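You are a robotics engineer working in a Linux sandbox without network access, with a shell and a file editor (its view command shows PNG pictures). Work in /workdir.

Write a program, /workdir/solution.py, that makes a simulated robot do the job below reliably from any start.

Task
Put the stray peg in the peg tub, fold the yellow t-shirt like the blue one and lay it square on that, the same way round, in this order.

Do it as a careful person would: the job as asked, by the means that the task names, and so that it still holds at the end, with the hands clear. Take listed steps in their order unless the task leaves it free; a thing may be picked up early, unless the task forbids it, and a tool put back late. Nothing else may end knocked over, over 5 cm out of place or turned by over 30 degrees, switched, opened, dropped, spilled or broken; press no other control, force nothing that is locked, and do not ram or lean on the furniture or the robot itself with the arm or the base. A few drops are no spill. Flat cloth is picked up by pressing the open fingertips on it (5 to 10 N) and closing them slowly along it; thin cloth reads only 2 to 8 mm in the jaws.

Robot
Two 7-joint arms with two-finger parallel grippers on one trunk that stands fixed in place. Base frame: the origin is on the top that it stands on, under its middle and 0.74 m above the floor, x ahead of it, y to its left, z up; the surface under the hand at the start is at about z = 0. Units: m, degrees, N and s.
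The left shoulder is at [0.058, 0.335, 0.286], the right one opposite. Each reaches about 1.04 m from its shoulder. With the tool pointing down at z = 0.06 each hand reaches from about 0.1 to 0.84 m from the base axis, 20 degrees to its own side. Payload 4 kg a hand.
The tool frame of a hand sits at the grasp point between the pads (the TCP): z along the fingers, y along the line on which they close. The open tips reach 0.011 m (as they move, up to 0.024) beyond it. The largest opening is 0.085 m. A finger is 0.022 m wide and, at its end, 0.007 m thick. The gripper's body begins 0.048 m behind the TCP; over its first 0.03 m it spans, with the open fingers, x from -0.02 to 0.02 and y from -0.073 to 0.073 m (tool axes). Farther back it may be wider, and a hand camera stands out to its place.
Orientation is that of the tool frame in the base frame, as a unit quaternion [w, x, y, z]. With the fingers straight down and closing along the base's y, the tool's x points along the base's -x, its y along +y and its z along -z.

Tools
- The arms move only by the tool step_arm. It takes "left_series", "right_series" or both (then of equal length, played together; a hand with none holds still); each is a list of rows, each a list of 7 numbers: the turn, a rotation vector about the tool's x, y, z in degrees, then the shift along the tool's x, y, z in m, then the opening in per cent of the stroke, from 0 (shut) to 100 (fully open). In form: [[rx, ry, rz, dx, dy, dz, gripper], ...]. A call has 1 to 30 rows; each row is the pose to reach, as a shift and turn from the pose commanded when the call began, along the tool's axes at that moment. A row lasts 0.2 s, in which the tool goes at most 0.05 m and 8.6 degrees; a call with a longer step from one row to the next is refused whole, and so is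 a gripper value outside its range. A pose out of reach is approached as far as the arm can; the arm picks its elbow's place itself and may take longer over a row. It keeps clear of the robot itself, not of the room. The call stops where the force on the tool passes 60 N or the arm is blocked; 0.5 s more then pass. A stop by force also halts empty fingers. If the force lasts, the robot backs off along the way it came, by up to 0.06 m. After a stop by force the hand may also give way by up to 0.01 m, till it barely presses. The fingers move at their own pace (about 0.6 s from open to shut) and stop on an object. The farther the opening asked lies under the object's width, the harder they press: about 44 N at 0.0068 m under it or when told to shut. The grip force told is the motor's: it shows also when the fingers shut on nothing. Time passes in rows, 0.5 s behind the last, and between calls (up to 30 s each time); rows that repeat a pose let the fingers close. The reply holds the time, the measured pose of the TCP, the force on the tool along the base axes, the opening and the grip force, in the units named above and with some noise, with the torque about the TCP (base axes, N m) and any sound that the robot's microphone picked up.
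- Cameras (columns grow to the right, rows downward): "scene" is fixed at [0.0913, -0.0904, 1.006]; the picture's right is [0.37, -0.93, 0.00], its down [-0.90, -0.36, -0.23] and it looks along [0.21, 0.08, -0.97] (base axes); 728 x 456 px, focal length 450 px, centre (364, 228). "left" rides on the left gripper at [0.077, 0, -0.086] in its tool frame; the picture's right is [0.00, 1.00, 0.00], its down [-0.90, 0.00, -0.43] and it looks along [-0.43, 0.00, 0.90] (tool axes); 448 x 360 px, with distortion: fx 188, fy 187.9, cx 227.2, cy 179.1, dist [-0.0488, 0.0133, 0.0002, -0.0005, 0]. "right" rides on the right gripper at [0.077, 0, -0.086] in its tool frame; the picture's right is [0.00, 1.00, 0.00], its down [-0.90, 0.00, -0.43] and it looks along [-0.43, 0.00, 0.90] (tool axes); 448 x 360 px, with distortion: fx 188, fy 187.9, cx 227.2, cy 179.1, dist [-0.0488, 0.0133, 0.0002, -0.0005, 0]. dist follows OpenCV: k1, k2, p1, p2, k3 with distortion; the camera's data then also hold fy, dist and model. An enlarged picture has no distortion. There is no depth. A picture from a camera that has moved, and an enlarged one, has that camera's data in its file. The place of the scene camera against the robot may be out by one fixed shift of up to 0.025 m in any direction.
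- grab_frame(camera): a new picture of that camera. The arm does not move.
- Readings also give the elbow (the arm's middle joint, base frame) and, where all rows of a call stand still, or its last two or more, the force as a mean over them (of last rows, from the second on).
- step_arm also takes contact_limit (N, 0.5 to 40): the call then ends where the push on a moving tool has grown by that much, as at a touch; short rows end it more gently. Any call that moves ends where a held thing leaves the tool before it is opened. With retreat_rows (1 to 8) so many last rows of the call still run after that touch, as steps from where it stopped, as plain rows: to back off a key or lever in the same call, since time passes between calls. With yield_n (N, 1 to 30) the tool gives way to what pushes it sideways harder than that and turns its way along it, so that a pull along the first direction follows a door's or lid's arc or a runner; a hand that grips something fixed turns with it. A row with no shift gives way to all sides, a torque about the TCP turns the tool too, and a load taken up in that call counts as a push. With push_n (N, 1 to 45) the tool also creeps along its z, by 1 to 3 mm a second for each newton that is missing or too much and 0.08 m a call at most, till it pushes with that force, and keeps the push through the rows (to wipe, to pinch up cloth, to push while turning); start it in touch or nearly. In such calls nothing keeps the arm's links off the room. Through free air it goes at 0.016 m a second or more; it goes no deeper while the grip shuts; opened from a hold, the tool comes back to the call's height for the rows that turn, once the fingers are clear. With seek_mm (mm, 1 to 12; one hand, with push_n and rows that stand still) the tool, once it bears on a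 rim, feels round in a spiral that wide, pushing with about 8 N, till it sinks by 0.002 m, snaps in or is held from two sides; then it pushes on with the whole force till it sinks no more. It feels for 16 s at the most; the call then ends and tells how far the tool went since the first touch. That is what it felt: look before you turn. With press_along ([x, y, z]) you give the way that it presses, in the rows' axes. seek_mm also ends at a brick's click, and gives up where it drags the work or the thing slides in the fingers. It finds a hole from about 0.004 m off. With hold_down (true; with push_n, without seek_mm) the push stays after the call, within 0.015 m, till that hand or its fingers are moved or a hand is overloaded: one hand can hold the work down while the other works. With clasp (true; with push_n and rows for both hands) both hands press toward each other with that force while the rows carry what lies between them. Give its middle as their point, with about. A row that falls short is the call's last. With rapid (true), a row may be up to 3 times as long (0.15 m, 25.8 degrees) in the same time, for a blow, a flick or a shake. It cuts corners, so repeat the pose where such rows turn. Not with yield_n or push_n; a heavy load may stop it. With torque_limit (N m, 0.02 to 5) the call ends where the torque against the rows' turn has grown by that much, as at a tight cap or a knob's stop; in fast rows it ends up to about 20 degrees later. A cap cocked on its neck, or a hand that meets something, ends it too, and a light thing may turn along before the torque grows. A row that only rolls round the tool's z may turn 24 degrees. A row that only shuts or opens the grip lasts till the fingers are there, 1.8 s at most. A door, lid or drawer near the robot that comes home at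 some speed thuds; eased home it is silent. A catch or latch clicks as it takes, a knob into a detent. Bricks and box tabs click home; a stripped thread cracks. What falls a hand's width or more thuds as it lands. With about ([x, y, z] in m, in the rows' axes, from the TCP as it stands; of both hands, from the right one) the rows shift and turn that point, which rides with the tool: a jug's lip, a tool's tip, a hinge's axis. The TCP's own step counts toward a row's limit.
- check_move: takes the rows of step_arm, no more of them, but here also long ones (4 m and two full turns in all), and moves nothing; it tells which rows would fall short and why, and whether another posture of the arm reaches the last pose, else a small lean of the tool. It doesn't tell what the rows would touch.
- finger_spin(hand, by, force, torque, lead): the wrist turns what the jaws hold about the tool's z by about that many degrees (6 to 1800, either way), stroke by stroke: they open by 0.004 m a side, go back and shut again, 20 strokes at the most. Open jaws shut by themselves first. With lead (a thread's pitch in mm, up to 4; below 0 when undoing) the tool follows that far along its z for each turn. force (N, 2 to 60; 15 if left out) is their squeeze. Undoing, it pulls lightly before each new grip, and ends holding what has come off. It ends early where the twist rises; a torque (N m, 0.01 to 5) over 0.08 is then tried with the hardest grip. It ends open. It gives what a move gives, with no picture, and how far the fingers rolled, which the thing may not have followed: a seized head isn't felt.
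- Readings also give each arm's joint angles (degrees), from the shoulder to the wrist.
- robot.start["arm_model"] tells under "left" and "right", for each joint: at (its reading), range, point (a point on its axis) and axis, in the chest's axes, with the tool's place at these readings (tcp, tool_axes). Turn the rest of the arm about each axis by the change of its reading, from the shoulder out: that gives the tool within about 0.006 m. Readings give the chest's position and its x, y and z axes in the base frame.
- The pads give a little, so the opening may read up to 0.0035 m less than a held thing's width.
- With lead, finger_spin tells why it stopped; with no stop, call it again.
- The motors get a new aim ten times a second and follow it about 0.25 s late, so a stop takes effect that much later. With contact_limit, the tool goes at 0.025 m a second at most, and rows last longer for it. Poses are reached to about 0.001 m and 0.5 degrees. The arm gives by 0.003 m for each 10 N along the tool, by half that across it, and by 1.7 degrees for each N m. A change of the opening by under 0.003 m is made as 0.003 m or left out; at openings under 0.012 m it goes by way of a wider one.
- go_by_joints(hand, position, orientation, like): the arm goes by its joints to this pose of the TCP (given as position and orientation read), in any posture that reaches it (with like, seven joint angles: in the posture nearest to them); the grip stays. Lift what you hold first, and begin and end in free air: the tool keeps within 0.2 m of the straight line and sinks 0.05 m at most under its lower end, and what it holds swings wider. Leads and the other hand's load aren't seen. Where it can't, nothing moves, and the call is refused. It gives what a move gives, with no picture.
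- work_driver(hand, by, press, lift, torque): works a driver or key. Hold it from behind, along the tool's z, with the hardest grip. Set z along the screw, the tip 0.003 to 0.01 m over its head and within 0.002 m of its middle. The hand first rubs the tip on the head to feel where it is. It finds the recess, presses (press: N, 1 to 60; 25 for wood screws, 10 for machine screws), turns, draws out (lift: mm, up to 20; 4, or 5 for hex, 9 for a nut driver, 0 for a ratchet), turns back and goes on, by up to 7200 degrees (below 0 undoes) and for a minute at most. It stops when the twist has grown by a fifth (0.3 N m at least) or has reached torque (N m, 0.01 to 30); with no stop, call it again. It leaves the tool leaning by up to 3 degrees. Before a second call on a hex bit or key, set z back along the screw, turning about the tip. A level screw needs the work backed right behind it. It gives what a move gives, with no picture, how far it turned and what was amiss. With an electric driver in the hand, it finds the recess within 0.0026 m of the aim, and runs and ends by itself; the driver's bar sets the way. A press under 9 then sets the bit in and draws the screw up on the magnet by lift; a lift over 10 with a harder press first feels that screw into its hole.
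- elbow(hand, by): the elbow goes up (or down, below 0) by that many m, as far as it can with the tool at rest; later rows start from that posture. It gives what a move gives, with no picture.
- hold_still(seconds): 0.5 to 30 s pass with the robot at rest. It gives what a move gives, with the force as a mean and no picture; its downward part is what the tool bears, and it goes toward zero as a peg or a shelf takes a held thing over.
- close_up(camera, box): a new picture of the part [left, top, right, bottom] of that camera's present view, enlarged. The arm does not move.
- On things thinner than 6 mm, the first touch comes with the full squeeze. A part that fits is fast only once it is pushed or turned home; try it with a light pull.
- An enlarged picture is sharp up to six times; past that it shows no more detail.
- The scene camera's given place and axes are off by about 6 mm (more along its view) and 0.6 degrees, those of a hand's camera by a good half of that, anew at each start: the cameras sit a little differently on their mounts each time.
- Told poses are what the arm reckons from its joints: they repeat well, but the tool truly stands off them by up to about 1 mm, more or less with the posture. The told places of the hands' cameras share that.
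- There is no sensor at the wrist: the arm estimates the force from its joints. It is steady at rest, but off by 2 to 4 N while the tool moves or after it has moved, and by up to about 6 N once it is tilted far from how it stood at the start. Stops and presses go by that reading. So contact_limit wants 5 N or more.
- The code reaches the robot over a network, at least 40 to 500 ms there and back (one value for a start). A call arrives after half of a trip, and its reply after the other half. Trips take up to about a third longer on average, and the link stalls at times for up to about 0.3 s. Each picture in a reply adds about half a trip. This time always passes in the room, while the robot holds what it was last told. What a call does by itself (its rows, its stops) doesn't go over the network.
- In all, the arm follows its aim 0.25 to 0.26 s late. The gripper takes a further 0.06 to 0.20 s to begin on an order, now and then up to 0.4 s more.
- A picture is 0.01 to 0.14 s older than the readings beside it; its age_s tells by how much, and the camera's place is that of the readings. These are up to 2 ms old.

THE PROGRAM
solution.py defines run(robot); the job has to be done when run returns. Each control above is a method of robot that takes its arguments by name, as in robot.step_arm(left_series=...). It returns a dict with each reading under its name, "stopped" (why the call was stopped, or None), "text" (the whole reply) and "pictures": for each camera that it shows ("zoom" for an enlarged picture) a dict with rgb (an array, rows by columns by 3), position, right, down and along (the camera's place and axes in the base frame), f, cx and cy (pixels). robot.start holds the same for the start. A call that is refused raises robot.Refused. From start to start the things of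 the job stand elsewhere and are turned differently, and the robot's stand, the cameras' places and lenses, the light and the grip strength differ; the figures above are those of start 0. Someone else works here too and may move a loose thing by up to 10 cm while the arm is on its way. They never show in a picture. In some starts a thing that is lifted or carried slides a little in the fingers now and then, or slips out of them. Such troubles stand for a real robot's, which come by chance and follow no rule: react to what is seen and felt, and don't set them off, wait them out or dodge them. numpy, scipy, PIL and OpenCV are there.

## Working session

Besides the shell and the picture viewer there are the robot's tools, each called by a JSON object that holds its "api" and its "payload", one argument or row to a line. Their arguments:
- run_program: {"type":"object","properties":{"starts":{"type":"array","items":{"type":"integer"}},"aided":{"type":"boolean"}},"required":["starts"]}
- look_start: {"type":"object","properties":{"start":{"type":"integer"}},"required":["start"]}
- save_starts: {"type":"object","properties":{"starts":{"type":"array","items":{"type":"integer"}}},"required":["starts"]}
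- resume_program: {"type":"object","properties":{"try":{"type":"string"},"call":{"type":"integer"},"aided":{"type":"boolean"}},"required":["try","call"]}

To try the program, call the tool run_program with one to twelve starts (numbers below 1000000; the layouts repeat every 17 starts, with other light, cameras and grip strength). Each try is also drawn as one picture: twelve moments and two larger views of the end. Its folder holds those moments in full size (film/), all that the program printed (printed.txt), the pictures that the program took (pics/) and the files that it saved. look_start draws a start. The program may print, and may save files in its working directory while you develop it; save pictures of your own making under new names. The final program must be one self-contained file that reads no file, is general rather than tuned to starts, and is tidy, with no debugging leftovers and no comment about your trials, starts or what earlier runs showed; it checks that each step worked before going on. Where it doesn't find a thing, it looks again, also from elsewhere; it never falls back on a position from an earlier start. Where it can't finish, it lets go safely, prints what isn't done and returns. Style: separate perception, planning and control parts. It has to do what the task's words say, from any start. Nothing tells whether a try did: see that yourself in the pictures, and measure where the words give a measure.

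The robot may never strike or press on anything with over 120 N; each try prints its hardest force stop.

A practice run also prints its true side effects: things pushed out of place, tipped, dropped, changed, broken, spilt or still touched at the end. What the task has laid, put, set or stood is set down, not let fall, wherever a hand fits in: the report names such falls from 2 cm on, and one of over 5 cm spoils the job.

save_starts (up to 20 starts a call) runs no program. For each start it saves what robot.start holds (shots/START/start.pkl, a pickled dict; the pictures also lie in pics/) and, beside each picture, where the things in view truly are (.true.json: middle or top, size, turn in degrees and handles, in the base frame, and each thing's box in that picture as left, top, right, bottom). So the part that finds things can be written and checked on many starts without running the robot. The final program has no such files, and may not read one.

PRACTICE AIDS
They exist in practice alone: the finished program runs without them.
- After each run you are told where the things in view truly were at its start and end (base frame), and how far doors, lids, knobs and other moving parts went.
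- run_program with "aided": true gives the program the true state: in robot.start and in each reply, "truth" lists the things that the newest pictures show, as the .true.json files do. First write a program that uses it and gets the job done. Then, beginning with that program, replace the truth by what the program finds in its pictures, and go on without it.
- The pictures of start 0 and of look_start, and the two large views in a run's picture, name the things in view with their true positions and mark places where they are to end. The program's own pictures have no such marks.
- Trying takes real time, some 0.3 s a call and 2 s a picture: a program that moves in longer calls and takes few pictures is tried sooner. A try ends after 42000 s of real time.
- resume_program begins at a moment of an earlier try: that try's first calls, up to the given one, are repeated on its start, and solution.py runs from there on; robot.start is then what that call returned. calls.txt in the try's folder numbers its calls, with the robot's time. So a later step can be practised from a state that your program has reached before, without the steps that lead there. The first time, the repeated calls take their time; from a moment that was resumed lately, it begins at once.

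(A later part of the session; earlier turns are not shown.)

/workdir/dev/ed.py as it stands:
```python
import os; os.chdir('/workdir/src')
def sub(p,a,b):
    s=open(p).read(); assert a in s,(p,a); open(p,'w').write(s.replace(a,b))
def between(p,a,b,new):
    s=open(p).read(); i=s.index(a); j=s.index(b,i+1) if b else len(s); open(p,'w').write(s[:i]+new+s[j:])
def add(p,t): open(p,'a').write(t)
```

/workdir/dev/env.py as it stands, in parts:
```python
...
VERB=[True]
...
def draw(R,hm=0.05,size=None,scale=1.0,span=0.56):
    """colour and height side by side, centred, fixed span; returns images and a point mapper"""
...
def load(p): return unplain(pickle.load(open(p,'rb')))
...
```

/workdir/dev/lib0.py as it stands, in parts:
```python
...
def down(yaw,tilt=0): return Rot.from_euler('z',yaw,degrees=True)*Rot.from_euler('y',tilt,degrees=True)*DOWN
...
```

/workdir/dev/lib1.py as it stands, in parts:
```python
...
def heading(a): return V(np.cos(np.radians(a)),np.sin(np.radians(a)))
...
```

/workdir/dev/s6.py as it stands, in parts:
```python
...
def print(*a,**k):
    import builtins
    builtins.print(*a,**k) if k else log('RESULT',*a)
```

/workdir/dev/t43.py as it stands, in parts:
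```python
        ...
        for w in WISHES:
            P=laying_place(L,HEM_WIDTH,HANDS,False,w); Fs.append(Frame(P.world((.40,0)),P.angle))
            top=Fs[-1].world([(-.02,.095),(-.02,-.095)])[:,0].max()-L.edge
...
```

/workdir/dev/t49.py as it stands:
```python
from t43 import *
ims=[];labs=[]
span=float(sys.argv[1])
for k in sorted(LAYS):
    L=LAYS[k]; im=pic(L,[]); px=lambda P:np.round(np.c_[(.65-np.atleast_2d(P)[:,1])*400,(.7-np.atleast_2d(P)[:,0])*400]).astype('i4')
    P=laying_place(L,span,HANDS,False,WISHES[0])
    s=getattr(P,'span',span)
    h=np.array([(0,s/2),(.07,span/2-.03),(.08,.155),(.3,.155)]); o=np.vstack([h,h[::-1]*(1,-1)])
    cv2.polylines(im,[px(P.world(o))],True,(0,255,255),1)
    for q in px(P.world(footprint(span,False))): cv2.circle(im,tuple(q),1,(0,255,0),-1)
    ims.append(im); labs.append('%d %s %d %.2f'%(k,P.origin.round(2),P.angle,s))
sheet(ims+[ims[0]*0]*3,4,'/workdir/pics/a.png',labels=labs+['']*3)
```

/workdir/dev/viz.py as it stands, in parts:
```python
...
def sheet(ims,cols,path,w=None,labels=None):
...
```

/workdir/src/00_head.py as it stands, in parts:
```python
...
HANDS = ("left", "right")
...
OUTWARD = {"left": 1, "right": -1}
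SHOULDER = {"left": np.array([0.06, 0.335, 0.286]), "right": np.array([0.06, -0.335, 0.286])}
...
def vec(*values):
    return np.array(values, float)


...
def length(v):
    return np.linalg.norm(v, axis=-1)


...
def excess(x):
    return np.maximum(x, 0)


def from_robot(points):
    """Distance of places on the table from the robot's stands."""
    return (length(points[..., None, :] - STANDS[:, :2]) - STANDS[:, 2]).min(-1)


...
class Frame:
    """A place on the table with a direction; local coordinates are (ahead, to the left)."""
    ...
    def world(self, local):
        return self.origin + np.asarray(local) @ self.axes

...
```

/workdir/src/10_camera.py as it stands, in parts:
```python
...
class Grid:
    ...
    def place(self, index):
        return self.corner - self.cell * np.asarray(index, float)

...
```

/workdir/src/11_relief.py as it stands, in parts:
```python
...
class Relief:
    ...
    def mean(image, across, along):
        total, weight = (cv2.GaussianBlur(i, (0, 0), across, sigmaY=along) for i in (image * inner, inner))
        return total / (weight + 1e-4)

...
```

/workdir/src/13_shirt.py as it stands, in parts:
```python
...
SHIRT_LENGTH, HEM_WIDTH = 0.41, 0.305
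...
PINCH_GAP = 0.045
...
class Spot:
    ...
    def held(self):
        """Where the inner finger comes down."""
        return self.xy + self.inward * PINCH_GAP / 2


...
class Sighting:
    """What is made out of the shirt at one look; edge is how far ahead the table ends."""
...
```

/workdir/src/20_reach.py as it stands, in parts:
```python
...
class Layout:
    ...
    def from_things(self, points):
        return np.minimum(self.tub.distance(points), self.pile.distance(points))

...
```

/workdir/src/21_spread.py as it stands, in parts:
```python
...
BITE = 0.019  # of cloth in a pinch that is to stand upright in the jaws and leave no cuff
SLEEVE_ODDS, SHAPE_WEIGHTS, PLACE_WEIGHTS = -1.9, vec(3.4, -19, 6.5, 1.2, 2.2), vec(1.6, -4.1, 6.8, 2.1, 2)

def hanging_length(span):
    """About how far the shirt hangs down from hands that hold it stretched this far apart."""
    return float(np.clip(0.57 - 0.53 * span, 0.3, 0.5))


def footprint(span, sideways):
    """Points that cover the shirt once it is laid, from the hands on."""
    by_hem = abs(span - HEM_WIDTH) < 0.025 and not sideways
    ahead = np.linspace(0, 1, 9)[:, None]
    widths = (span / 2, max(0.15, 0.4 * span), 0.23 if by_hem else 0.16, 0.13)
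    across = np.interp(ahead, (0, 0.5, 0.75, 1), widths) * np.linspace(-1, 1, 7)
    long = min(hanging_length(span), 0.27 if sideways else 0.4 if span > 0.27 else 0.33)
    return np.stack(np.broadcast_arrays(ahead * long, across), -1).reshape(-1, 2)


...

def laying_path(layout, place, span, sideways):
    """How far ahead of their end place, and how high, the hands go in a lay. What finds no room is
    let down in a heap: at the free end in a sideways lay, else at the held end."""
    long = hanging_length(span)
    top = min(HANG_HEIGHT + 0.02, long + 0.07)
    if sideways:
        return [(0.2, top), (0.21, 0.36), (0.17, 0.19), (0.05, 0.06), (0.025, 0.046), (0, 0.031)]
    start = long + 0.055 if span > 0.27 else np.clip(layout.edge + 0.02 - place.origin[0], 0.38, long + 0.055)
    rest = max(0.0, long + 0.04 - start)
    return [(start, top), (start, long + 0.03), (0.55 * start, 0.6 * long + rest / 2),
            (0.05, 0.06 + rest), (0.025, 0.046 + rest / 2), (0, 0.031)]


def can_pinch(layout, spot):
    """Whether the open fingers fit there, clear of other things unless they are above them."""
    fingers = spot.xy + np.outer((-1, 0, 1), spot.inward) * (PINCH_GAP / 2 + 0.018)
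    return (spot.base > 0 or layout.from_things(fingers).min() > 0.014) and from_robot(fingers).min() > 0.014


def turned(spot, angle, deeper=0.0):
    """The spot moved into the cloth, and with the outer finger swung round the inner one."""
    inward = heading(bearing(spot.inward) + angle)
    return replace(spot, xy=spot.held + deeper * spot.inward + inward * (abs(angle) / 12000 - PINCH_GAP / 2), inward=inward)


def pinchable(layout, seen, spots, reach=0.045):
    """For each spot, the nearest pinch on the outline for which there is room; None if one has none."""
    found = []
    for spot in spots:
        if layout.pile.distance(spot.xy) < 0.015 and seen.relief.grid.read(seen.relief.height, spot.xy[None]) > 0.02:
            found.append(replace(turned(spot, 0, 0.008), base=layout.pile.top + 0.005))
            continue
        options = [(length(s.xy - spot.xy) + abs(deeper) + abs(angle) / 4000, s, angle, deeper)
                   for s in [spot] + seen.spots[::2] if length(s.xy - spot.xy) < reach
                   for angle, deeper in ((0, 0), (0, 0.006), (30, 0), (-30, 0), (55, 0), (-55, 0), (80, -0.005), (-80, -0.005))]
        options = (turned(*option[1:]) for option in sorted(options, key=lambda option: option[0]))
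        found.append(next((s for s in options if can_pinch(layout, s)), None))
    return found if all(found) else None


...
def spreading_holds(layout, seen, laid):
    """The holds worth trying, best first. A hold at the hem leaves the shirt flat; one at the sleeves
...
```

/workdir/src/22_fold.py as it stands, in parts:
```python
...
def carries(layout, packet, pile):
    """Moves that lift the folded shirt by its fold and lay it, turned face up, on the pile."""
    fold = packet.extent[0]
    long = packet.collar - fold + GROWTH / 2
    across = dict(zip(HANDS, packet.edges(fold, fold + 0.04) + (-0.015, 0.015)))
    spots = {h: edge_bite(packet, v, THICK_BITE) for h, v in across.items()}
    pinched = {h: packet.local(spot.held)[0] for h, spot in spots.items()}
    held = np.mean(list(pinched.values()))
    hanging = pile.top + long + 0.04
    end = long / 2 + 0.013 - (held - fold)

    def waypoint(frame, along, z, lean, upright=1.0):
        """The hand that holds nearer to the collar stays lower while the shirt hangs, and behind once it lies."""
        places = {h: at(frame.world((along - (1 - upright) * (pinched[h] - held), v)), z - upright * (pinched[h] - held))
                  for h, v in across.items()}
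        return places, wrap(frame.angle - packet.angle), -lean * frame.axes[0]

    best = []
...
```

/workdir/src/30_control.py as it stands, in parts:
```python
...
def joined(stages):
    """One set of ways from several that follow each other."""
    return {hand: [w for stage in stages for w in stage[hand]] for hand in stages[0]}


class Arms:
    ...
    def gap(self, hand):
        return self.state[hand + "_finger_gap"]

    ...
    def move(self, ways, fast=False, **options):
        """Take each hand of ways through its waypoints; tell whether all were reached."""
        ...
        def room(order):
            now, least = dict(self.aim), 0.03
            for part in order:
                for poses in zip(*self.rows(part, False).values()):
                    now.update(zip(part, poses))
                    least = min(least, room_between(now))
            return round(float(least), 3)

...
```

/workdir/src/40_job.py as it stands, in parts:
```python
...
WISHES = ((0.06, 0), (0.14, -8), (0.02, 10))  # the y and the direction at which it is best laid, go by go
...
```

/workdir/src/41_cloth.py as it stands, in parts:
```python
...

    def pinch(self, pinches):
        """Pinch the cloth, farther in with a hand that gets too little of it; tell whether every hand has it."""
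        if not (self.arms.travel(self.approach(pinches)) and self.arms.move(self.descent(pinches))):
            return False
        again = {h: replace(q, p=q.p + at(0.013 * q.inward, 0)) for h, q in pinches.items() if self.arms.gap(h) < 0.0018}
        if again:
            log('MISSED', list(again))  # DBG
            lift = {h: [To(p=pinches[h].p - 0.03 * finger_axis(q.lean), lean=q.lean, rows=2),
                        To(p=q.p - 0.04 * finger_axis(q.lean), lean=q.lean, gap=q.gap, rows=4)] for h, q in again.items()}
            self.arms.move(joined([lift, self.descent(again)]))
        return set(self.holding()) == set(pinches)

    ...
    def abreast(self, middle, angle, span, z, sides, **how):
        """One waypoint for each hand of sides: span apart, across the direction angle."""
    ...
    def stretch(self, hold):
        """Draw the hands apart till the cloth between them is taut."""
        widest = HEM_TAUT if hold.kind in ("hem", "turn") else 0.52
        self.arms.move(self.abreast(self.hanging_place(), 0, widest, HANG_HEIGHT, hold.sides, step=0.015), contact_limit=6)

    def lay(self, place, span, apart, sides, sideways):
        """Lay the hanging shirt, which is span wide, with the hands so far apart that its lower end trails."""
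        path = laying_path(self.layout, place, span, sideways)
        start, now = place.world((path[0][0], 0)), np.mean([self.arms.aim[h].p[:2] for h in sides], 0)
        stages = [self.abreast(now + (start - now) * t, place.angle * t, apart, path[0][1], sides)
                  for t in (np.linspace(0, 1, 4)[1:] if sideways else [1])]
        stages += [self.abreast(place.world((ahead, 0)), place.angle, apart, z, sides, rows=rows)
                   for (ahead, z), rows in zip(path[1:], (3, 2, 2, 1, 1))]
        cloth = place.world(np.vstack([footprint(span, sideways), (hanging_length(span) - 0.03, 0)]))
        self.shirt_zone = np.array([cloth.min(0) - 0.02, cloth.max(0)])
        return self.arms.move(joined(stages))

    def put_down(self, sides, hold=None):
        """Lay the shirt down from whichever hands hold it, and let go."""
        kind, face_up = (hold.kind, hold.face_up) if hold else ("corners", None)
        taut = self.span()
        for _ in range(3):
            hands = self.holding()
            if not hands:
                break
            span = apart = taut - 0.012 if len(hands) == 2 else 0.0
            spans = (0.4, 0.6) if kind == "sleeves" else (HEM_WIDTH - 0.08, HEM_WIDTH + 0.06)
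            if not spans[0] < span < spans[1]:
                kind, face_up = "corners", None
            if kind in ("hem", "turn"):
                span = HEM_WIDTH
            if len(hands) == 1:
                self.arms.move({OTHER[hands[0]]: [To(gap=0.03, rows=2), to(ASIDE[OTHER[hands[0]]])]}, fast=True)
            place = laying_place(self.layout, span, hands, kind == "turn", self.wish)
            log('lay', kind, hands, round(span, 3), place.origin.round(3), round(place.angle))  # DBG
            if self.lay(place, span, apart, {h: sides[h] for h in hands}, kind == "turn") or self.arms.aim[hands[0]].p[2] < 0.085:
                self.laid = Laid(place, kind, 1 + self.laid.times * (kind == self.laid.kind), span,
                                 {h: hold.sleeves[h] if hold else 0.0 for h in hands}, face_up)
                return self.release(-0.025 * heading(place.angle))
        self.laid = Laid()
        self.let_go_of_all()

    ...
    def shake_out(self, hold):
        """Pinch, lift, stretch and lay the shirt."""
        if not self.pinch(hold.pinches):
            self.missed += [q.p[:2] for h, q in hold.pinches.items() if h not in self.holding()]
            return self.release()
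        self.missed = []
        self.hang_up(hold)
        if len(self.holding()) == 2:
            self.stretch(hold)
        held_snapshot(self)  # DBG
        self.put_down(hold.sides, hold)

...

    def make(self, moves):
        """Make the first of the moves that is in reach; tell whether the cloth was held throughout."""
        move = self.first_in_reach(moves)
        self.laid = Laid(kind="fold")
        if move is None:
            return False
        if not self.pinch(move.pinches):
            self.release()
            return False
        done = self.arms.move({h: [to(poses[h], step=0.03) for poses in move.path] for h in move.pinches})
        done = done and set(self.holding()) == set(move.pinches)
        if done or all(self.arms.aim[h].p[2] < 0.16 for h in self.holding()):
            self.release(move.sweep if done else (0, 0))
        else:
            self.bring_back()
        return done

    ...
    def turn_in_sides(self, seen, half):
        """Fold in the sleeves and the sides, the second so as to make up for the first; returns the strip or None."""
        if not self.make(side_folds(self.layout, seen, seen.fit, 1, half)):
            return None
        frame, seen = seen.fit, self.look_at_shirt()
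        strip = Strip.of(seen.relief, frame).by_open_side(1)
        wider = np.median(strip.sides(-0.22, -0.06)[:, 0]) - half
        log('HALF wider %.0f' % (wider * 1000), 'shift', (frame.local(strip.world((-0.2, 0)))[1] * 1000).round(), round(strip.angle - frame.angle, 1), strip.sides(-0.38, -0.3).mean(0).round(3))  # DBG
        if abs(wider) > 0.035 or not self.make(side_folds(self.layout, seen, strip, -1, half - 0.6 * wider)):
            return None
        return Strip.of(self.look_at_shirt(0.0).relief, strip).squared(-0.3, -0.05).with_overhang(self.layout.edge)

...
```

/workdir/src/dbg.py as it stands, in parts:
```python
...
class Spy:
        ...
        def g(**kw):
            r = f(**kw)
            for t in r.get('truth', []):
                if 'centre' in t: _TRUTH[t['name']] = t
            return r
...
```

View /workdir/pics/a.png

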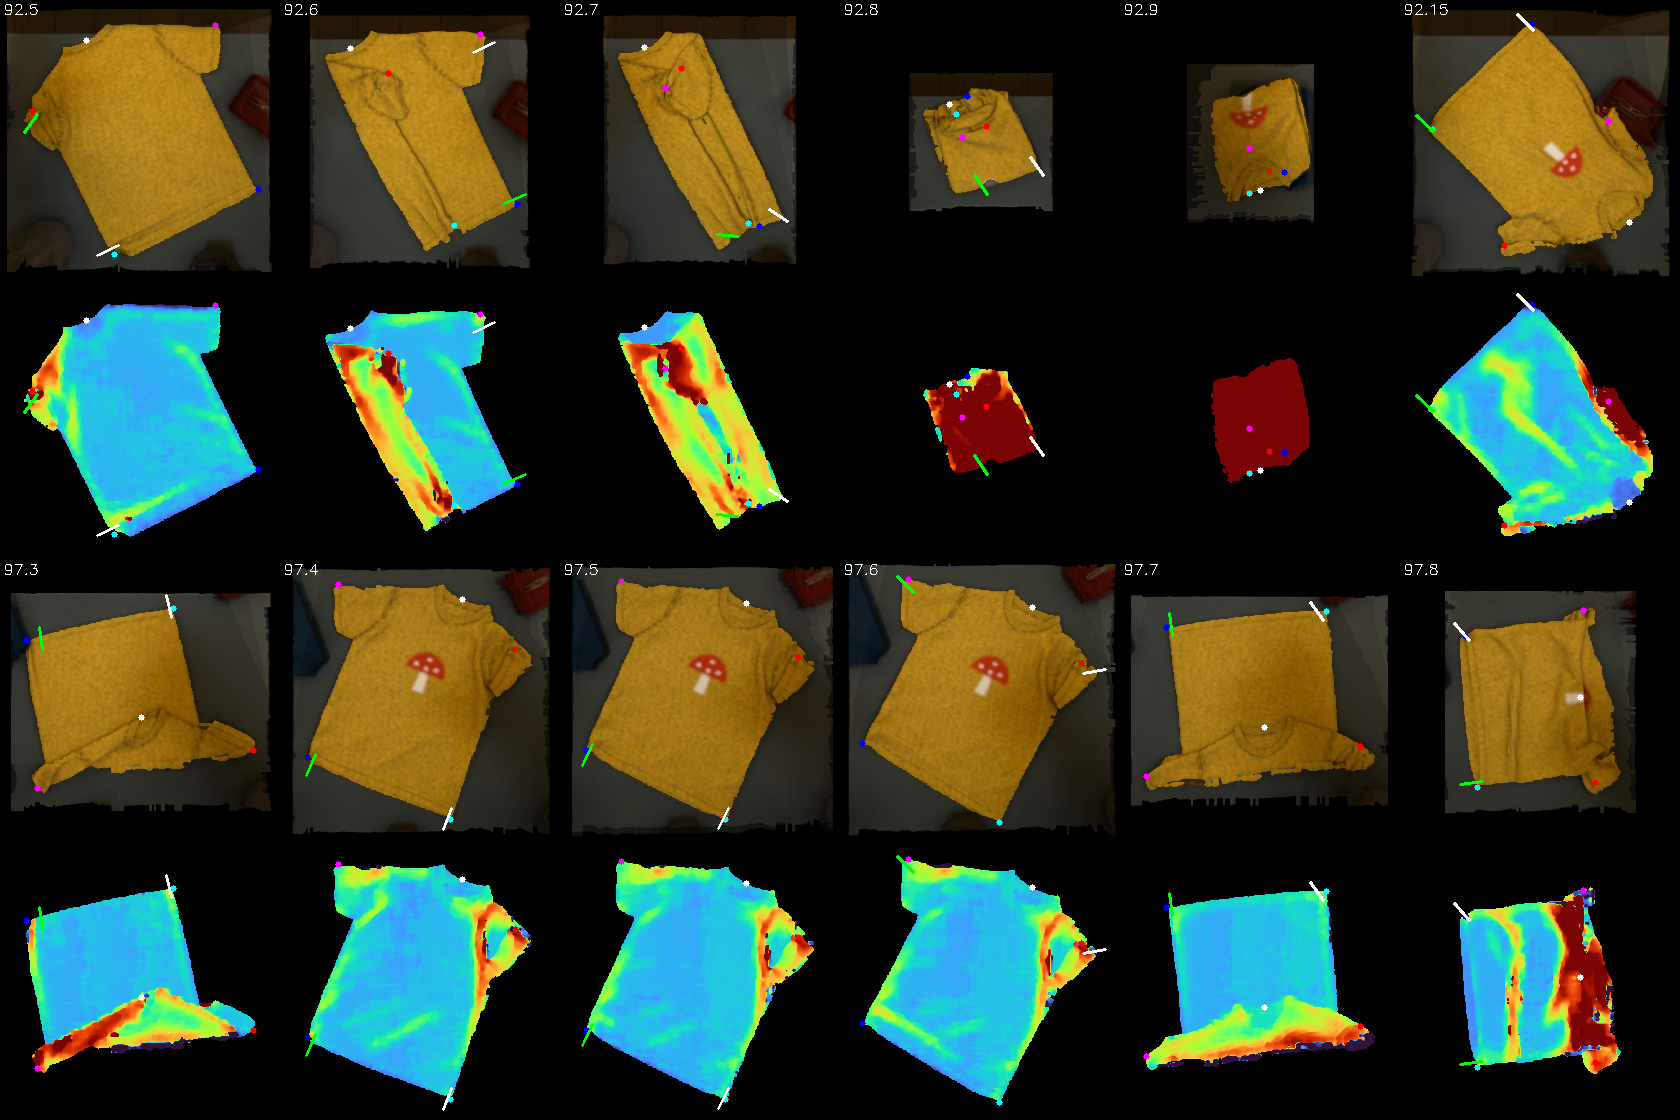

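```bash
cd /workdir/dev; cat > /tmp/p.py <<'E'
from ed import *
between('21_spread.py','def footprint(','def laying_path(','''def footprint(span, kind):
    """Points that cover the shirt once it is laid from a kind of hold, from the hands on."""
    ahead = np.linspace(0, 1, 9)[:, None]
    widths = (span / 2, max(0.15, 0.4 * span), 0.23 if kind == "hem" else 0.16, 0.13)
    across = np.interp(ahead, (0, 0.5, 0.75, 1), widths) * np.linspace(-1, 1, 7)
    long = min(hanging_length(span), 0.27 if kind == "turn" else 0.4 if span > 0.27 else 0.33)
    return np.stack(np.broadcast_arrays(ahead * long, across), -1).reshape(-1, 2)


@dataclass
class Place(Frame):
    """Where the hands end a lay, directed from them along the shirt, and how much nearer to each other
    they come on the way down."""
    slack: float = 0.0
    cost: float = 0.0


def laying_place(layout, span, hands, kind, wish, slack):
    """The place for a lay that is as near to the wished y and direction as there is room."""
    angles = (-90, 90) if kind == "turn" else np.arange(-35, 36, 5)
    x, y, angle = (g.ravel() for g in np.meshgrid(np.arange(0.11, 0.42, 0.01), np.arange(-0.2, 0.3, 0.01),
                                                  np.radians(angles)))

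    def placed(points):
        ahead, across = np.transpose(points)[..., None]
        return np.stack([x + ahead * np.cos(angle) - across * np.sin(angle),
                         y + ahead * np.sin(angle) + across * np.cos(angle)], -1)

    cloth, half = placed(footprint(span, kind)), (span - slack) / 2
    tips, arriving = (placed([(ahead, OUTWARD[h] * half) for h in hands]) for ahead in (0, 0.045))
    taut = placed([(0, across) for across in np.linspace(-half, half, 15)])
    from_shoulders = np.minimum(*(length(tips - SHOULDER[h][:2]) for h in HANDS))
    cost = ((excess(0.05 - layout.from_things(cloth)) ** 2).sum(0) * 900
            + (excess(0.02 - from_robot(cloth)) ** 2).sum(0) * 2000
            + (excess(cloth[..., 0] - layout.edge + 0.03) ** 2).sum(0) * 50
            + excess(cloth[..., 0].max(0) - layout.edge + (-0.04 if kind == "hem" else 0.01)) * 40
            + excess(0.03 - layout.from_things(taut)).max(0) * 500
            + excess(0.058 - layout.from_things(tips)).sum(0) * 150
            + excess(0.04 - layout.from_things(arriving)).sum(0) * 60
            + excess(0.085 - from_robot(tips)).sum(0) * 150
            + excess(0.1 - from_robot(taut)).max(0) * 80 * (kind == "hem")
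            + (excess(0.12 - tips[..., 0]) + excess(tips[..., 0] - layout.edge + 0.03)).sum(0) * 60
            + (excess(0.25 - from_shoulders) ** 2).sum(0) * 40
            + 2.5 * (angle - np.radians(wish[1]) * (kind != "turn")) ** 2 + 2 * np.abs(y - wish[0])
            + 12 * excess(y - 0.16) - 2 * x + 35 * slack)
    best = np.argmin(cost)
    return Place(vec(x[best], y[best]), float(np.degrees(angle[best])), slack, cost[best])


def best_laying_place(layout, span, hands, kind, wish):
    """A wide hold may go slack at the end, if that gives it a much better place."""
    return min((laying_place(layout, span, hands, kind, wish, slack) for slack in (0.0, 0.04, 0.08)
                if slack == 0 or span - slack > 0.38), key=lambda place: place.cost)


''')
sub('21_spread.py','def laying_path(layout, place, span, sideways):','def laying_path(layout, place, span, kind):')
sub('21_spread.py','''at the free end in a sideways lay, else''','''at the free end in a lay that turns the shirt, else''')
sub('21_spread.py','    if sideways:\n','    if kind == "turn":\n')
between('41_cloth.py','    def lay(','    def put_down','''    def lay(self, place, span, apart, sides, kind):
        """Lay the hanging shirt, which is span wide, with the hands so far apart; its lower end trails."""
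        path = laying_path(self.layout, place, span, kind)
        start, now = place.world((path[0][0], 0)), np.mean([self.arms.aim[h].p[:2] for h in sides], 0)
        stages = [self.abreast(now + (start - now) * t, place.angle * t, apart, path[0][1], sides)
                  for t in (np.linspace(0, 1, 4)[1:] if kind == "turn" else [1])]
        stages += [self.abreast(place.world((ahead, 0)), place.angle, apart - place.slack * (ahead < 0.1), z, sides,
                                rows=rows) for (ahead, z), rows in zip(path[1:], (3, 2, 2, 1, 1))]
        cloth = place.world(np.vstack([footprint(span, kind), (hanging_length(span) - 0.03, 0)]))
        self.shirt_zone = np.array([cloth.min(0) - 0.02, cloth.max(0)])
        return self.arms.move(joined(stages))

''')
sub('41_cloth.py','place = laying_place(self.layout, span, hands, kind == "turn", self.wish)','place = best_laying_place(self.layout, span, hands, kind, self.wish)')
sub('41_cloth.py','round(place.angle))  # DBG','round(place.angle), place.slack)  # DBG')
sub('41_cloth.py','for h in hands}, kind == "turn")','for h in hands}, kind)')
sub('/workdir/dev/t43.py',"laying_place(L,HEM_WIDTH,HANDS,False,w)","best_laying_place(L,HEM_WIDTH,HANDS,'hem',w)")
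sub('/workdir/dev/t49.py',"laying_place(L,span,HANDS,False,WISHES[0])","best_laying_place(L,span,HANDS,'corners',WISHES[0]); H=best_laying_place(L,HEM_WIDTH,HANDS,'hem',WISHES[0]); cv2.polylines(im,[px(H.world(OUT*(1.06,1)+(.415,0)))],True,(255,0,255),1); print(k,H)")
sub('/workdir/dev/t49.py',"getattr(P,'span',span)","span-P.slack")
sub('/workdir/dev/t49.py',"footprint(span,False)","footprint(span,'')[:0]")
E
PYTHONPATH=.:$PYTHONPATH python3 /tmp/p.py; python3 t49.py 0.5
```

```text
0 Place(origin=array([0.2 , 0.06]), angle=20.0, slack=0.0, cost=np.float64(2.382438404797213))
1 Place(origin=array([0.21, 0.08]), angle=14.999999999999998, slack=0.0, cost=np.float64(2.8867259745007825))
2 Place(origin=array([0.21, 0.06]), angle=10.0, slack=0.0, cost=np.float64(2.0021243938306665))
3 Place(origin=array([0.16, 0.04]), angle=20.0, slack=0.0, cost=np.float64(3.3980651900509113))
4 Place(origin=array([0.2 , 0.05]), angle=25.0, slack=0.0, cost=np.float64(1.6645709627294907))
5 Place(origin=array([0.21, 0.05]), angle=14.999999999999998, slack=0.0, cost=np.float64(0.08178332199839455))
6 Place(origin=array([0.22, 0.08]), angle=14.999999999999998, slack=0.0, cost=np.float64(0.24238862754970464))
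7 Place(origin=array([0.12, 0.05]), angle=25.0, slack=0.0, cost=np.float64(10.54014328576683))
8 Place(origin=array([0.27, 0.07]), angle=0.0, slack=0.0, cost=np.float64(4.132894715622731))
9 Place(origin=array([0.2 , 0.02]), angle=35.0, slack=0.0, cost=np.float64(2.6957502672237617))
10 Place(origin=array([0.23, 0.07]), angle=5.0, slack=0.0, cost=np.float64(0.14137178879604095))
11 Place(origin=array([0.2 , 0.15]), angle=0.0, slack=0.0, cost=np.float64(8.586220065522335))
12 Place(origin=array([0.15, 0.01]), angle=-14.999999999999998, slack=0.0, cost=np.float64(7.662155622604619))
13 Place(origin=array([0.2 , 0.02]), angle=0.0, slack=0.0, cost=np.float64(-0.2686308481458148))
14 Place(origin=array([0.19, 0.03]), angle=29.999999999999996, slack=0.0, cost=np.float64(2.8979381714244523))
15 Place(origin=array([ 0.22, -0.09]), angle=5.0, slack=0.0, cost=np.float64(0.25747257623446923))
16 Place(origin=array([0.17, 0.04]), angle=14.999999999999998, slack=0.0, cost=np.float64(0.4316526381453579))
```

View /workdir/pics/a.png

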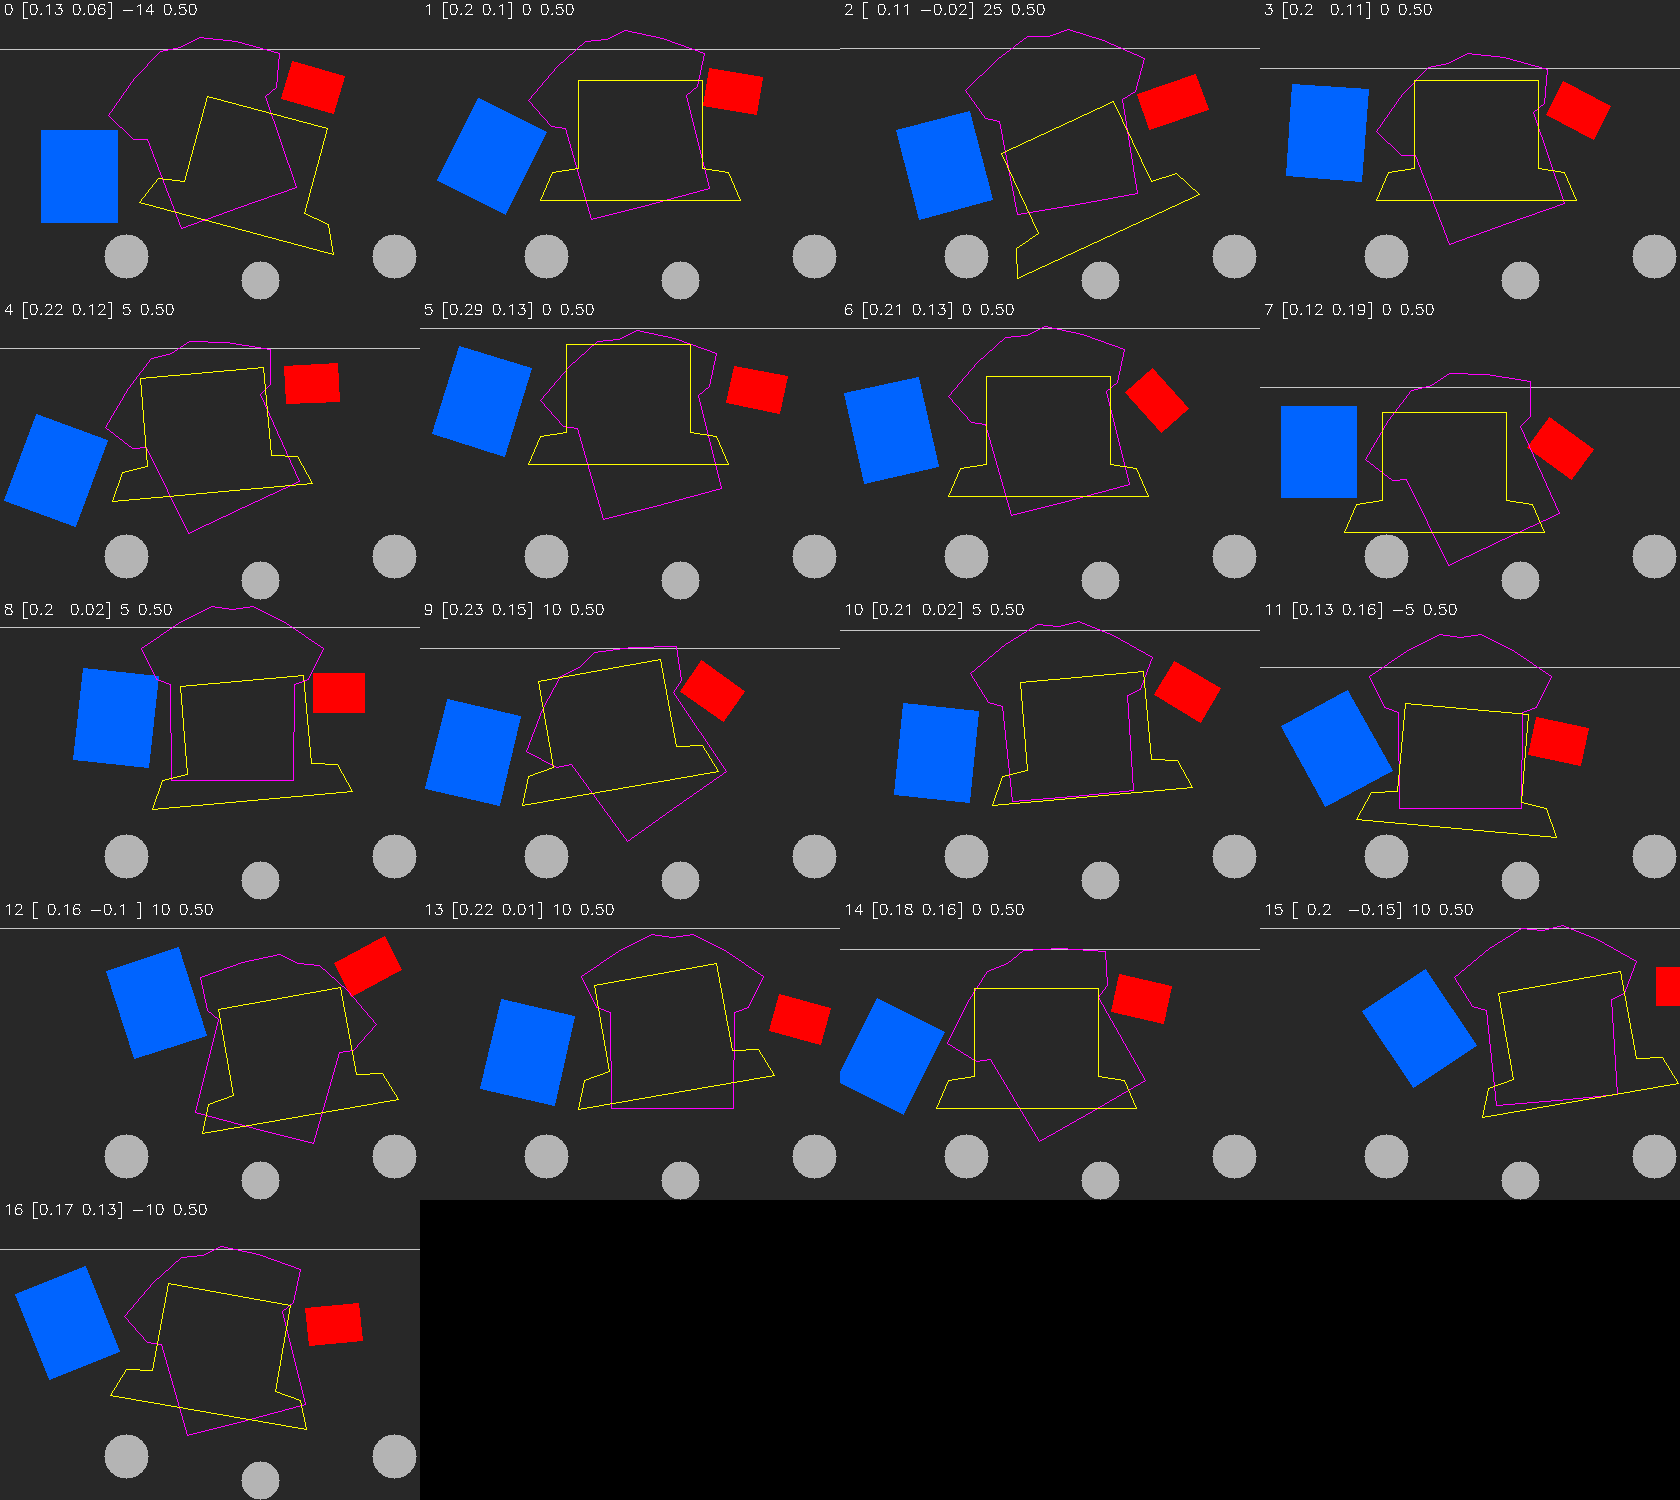

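```bash
cd /workdir/dev; cat > /tmp/p.py <<'E'
from ed import *
between('21_spread.py','@dataclass\nclass Place','    angles = (-90','''def laying_place(layout, span, hands, kind, wish):
    """Where the hands end a lay, as near to the wished y and direction as there is room; the frame's
    direction points from them along the shirt."""
''')
between('21_spread.py','def best_laying_place','def laying_path','')
sub('21_spread.py',"cloth, half = placed(footprint(span, kind)), (span - slack) / 2","cloth, half = placed(footprint(span, kind)), span / 2")
sub('21_spread.py'," + 35 * slack)",")")
sub('21_spread.py',"return Place(vec(x[best], y[best]), float(np.degrees(angle[best])), slack, cost[best])","return Frame(vec(x[best], y[best]), float(np.degrees(angle[best])))")
sub('41_cloth.py','best_laying_place','laying_place'); sub('41_cloth.py',', place.slack)  # DBG',')  # DBG')
sub('41_cloth.py','''place.angle, apart - place.slack * (ahead < 0.1), z, sides,
                                rows=rows) for''','''place.angle, apart, z, sides, rows=rows)
                   for''')
sub('/workdir/dev/t43.py',"best_laying","laying"); sub('/workdir/dev/t49.py',"best_laying","laying"); sub('/workdir/dev/t49.py',"span-P.slack","span")
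between('21_spread.py','def can_pinch','def turned','''def can_pinch(layout, spot):
    """Whether the open fingers fit there, clear of other things unless they are above them, and the
    inner one has the table under it."""
    fingers = spot.xy + np.outer((-1, 0, 1), spot.inward) * (PINCH_GAP / 2 + 0.018)
    clear = (spot.base > 0 or layout.from_things(fingers).min() > 0.014) and from_robot(fingers).min() > 0.014
    return clear and spot.held[0] < layout.edge - 0.018


''')
sub('21_spread.py','''                   for angle, deeper in ((0, 0), (0, 0.006), (30, 0), (-30, 0), (55, 0), (-55, 0), (80, -0.005), (-80, -0.005))]''','''                   for angle, deeper in PINCH_VARIANTS]''')
sub('21_spread.py','''SLEEVE_ODDS, SHAPE''','''PINCH_VARIANTS = ([(0, deeper) for deeper in (0, 0.006, 0.015, 0.025)]  # by what angle turned, and how much farther in
                  + [(sign * angle, -0.005 * (angle > 60)) for angle in (30, 55, 80) for sign in (1, -1)])
SLEEVE_ODDS, SHAPE''')
sub('41_cloth.py','''    def pinch(self, pinches):
        """Pinch the cloth, farther in with a hand that gets too little of it; tell whether every hand has it."""''','''    def pinch(self, pinches, least):
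        """Pinch the cloth, farther in with a hand that gets less than so thick a fold; tell whether every hand has it."""''')
sub('41_cloth.py','self.arms.gap(h) < 0.0018}','self.arms.gap(h) < least}')
sub('41_cloth.py','if not self.pinch(hold.pinches):','if not self.pinch(hold.pinches, THIN_FOLD if hold.kind in BY_HEM else THICK_FOLD):')
sub('41_cloth.py','hold.kind in ("hem", "turn")','hold.kind in BY_HEM')
sub('41_cloth.py','if kind in ("hem", "turn")','if kind in BY_HEM')
sub('41_cloth.py','def make(self, moves):','def make(self, moves, least=THICK_FOLD):')
sub('41_cloth.py','if not self.pinch(move.pinches):','if not self.pinch(move.pinches, least):')
sub('41_cloth.py','seen.fit, 1, half)):','seen.fit, 1, half), THIN_FOLD):')
sub('41_cloth.py','half - 0.6 * wider)):','half - 0.6 * wider), THIN_FOLD):')
sub('21_spread.py','PINCH_VARIANTS = (','''THIN_FOLD, THICK_FOLD = 0.0013, 0.0018  # the least that the jaws read on a good pinch at an edge, and elsewhere
BY_HEM = ("hem", "turn")  # the kinds of hold that are made at the hem's corners
PINCH_VARIANTS = (''')
sub('22_fold.py','end = long / 2 + 0.013 - (held - fold)','end = long / 2 + 0.011 - (held - fold)')
E
PYTHONPATH=.:$PYTHONPATH python3 /tmp/p.py; cat > t52.py <<'E'
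"""t52.py RUN:start.look,... : what spreading_holds now plans"""
from env import *
VERB[0]=False
A=[];Lb=[]
for a_ in sys.argv[1:]:
  run,_,st=a_.partition(':')
  for s in st.split(','):
    s,k=s.split('.'); d=load(f'/workdir/runs/{run}_start{s}/look{int(k):02d}.pkl'); L=d['layout']
    seen=Sighting(d['relief'],L.edge); H=next(spreading_holds(L,seen,d['laid'])); a,b,px=draw(d['relief'],size=330,span=.62)
    for h,q in H.pinches.items():
        n=heading(q.side+90)*q.gap/2; cv2.line(a,px(q.p[:2]-n),px(q.p[:2]+n),(0,255,0) if h=='left' else (255,255,255),2)
    cv2.line(a,px((L.edge,1)),px((L.edge,-1)),(255,255,255),1)
    A.append(a); Lb.append(f'{s}.{k} {H.kind} {H.cost:.1f}'); print(s,k,[laying_place(L,sp,HANDS,'corners',WISHES[0]) for sp in(.45,.51)])
n=5
sheet(A+[A[0]*0]*(-len(A)%n),n,'/workdir/pics/a.png',labels=Lb+['']*(-len(A)%n))
E
python3 t52.py 044:96.3,96.5,96.7,96.8,96.11,96.12,92.15,85.2,92.3,92.4
```

```text
96 3 [Frame(origin=array([0.15, 0.16]), angle=-5.0), Frame(origin=array([0.13, 0.16]), angle=-5.0)]
96 5 [Frame(origin=array([0.16, 0.15]), angle=-5.0), Frame(origin=array([0.32, 0.05]), angle=35.0)]
96 7 [Frame(origin=array([0.16, 0.15]), angle=-5.0), Frame(origin=array([0.32, 0.05]), angle=35.0)]
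96 8 [Frame(origin=array([0.16, 0.15]), angle=-5.0), Frame(origin=array([0.31, 0.04]), angle=35.0)]
96 11 [Frame(origin=array([0.16, 0.15]), angle=-5.0), Frame(origin=array([0.31, 0.04]), angle=35.0)]
96 12 [Frame(origin=array([0.16, 0.15]), angle=-5.0), Frame(origin=array([0.31, 0.04]), angle=35.0)]
92 15 [Frame(origin=array([0.13, 0.2 ]), angle=0.0), Frame(origin=array([0.12, 0.19]), angle=0.0)]
85 2 [Frame(origin=array([0.24, 0.08]), angle=10.0), Frame(origin=array([0.13, 0.05]), angle=-14.999999999999998)]
92 3 [Frame(origin=array([0.14, 0.19]), angle=0.0), Frame(origin=array([0.12, 0.19]), angle=0.0)]
92 4 [Frame(origin=array([0.14, 0.19]), angle=0.0), Frame(origin=array([0.12, 0.19]), angle=0.0)]
```

View /workdir/pics/a.png

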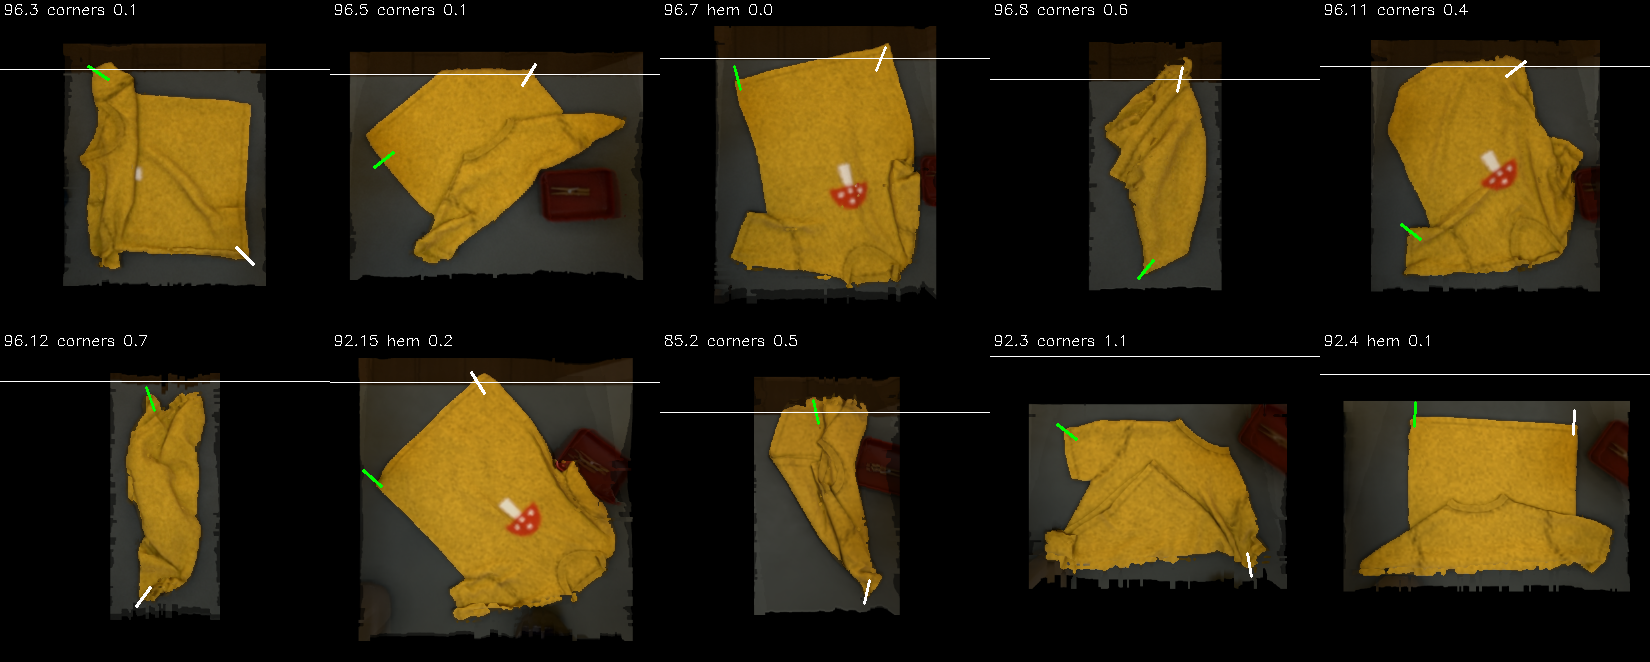

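```bash
cd /workdir/dev; cat > /tmp/p.py <<'E'
from ed import *
between('21_spread.py','def laying_place','def laying_path','''@dataclass
class Place(Frame):
    """Where the hands end a lay, directed from them along the shirt, and how much nearer to each other
    they come on the way down."""
    slack: float = 0.0


def laying_place(layout, span, hands, kind, wish):
    """The place for a lay that is as near to the wished y and direction as there is room."""
    angles = np.radians((-90, 90) if kind == "turn" else np.arange(-35, 36, 5))
    x, y, angle = (g.ravel() for g in np.meshgrid(np.arange(0.11, 0.42, 0.01), np.arange(-0.2, 0.3, 0.01), angles))

    def placed(points):
        ahead, across = np.transpose(points)[..., None]
        return np.stack([x + ahead * np.cos(angle) - across * np.sin(angle),
                         y + ahead * np.sin(angle) + across * np.cos(angle)], -1)

    def for_hands(half):
        tips, arriving = (placed([(ahead, OUTWARD[h] * half) for h in hands]) for ahead in (0, 0.045))
        taut = placed([(0, across) for across in np.linspace(-half, half, 15)])
        from_shoulders = np.minimum(*(length(tips - SHOULDER[h][:2]) for h in HANDS))
        return (excess(0.03 - layout.from_things(taut)).max(0) * 500
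                + excess(0.1 - from_robot(taut)).max(0) * 80 * (kind == "hem")
                + excess(0.058 - layout.from_things(tips)).sum(0) * 150
                + excess(0.04 - layout.from_things(arriving)).sum(0) * 60
                + excess(0.085 - from_robot(tips)).sum(0) * 150
                + (excess(0.12 - tips[..., 0]) + excess(tips[..., 0] - layout.edge + 0.03)).sum(0) * 60
                + (excess(0.25 - from_shoulders) ** 2).sum(0) * 40)

    cloth = placed(footprint(span, kind))
    cost = ((excess(0.05 - layout.from_things(cloth)) ** 2).sum(0) * 900
            + (excess(0.02 - from_robot(cloth)) ** 2).sum(0) * 2000
            + (excess(cloth[..., 0] - layout.edge + 0.03) ** 2).sum(0) * 50
            + excess(cloth[..., 0].max(0) - layout.edge + (-0.04 if kind == "hem" else 0.01)) * 40
            + 2.5 * (angle - np.radians(wish[1]) * (kind != "turn")) ** 2 + 2 * np.abs(y - wish[0])
            + 12 * excess(y - 0.16) - 2 * x)
    slacks = [slack for slack in (0.0, 0.03, 0.06) if slack == 0 or span - slack > 0.4]
    costs = np.array([cost + for_hands((span - slack) / 2) + 30 * slack for slack in slacks])
    k, best = np.unravel_index(costs.argmin(), costs.shape)
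    return Place(vec(x[best], y[best]), float(np.degrees(angle[best])), slacks[k])


''')
sub('41_cloth.py','''place.angle, apart, z, sides, rows=rows)
                   for''','''place.angle, apart - place.slack * (ahead < 0.1), z, sides,
                                rows=rows) for''')
sub('41_cloth.py','round(place.angle))  # DBG','round(place.angle), place.slack)  # DBG')
sub('/workdir/dev/t49.py',"s=span\n","s=span-P.slack\n")
E
PYTHONPATH=.:$PYTHONPATH python3 /tmp/p.py; python3 t52.py 044:96.3,96.5,96.8,92.15,85.2,87.3,97.3
```

```text
96 3 [Place(origin=array([0.15, 0.16]), angle=-5.0, slack=0.0), Place(origin=array([0.13, 0.16]), angle=-5.0, slack=0.0)]
96 5 [Place(origin=array([0.16, 0.15]), angle=-5.0, slack=0.0), Place(origin=array([0.32, 0.05]), angle=35.0, slack=0.0)]
96 8 [Place(origin=array([0.16, 0.15]), angle=-5.0, slack=0.0), Place(origin=array([0.31, 0.04]), angle=35.0, slack=0.03)]
92 15 [Place(origin=array([0.13, 0.2 ]), angle=0.0, slack=0.0), Place(origin=array([0.12, 0.19]), angle=0.0, slack=0.0)]
85 2 [Place(origin=array([0.23, 0.09]), angle=10.0, slack=0.03), Place(origin=array([0.13, 0.05]), angle=-14.999999999999998, slack=0.0)]
87 3 [Place(origin=array([0.19, 0.01]), angle=25.0, slack=0.03), Place(origin=array([ 0.13, -0.02]), angle=25.0, slack=0.03)]
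97 3 [Place(origin=array([ 0.16, -0.1 ]), angle=10.0, slack=0.0), Place(origin=array([ 0.17, -0.1 ]), angle=10.0, slack=0.0)]
```

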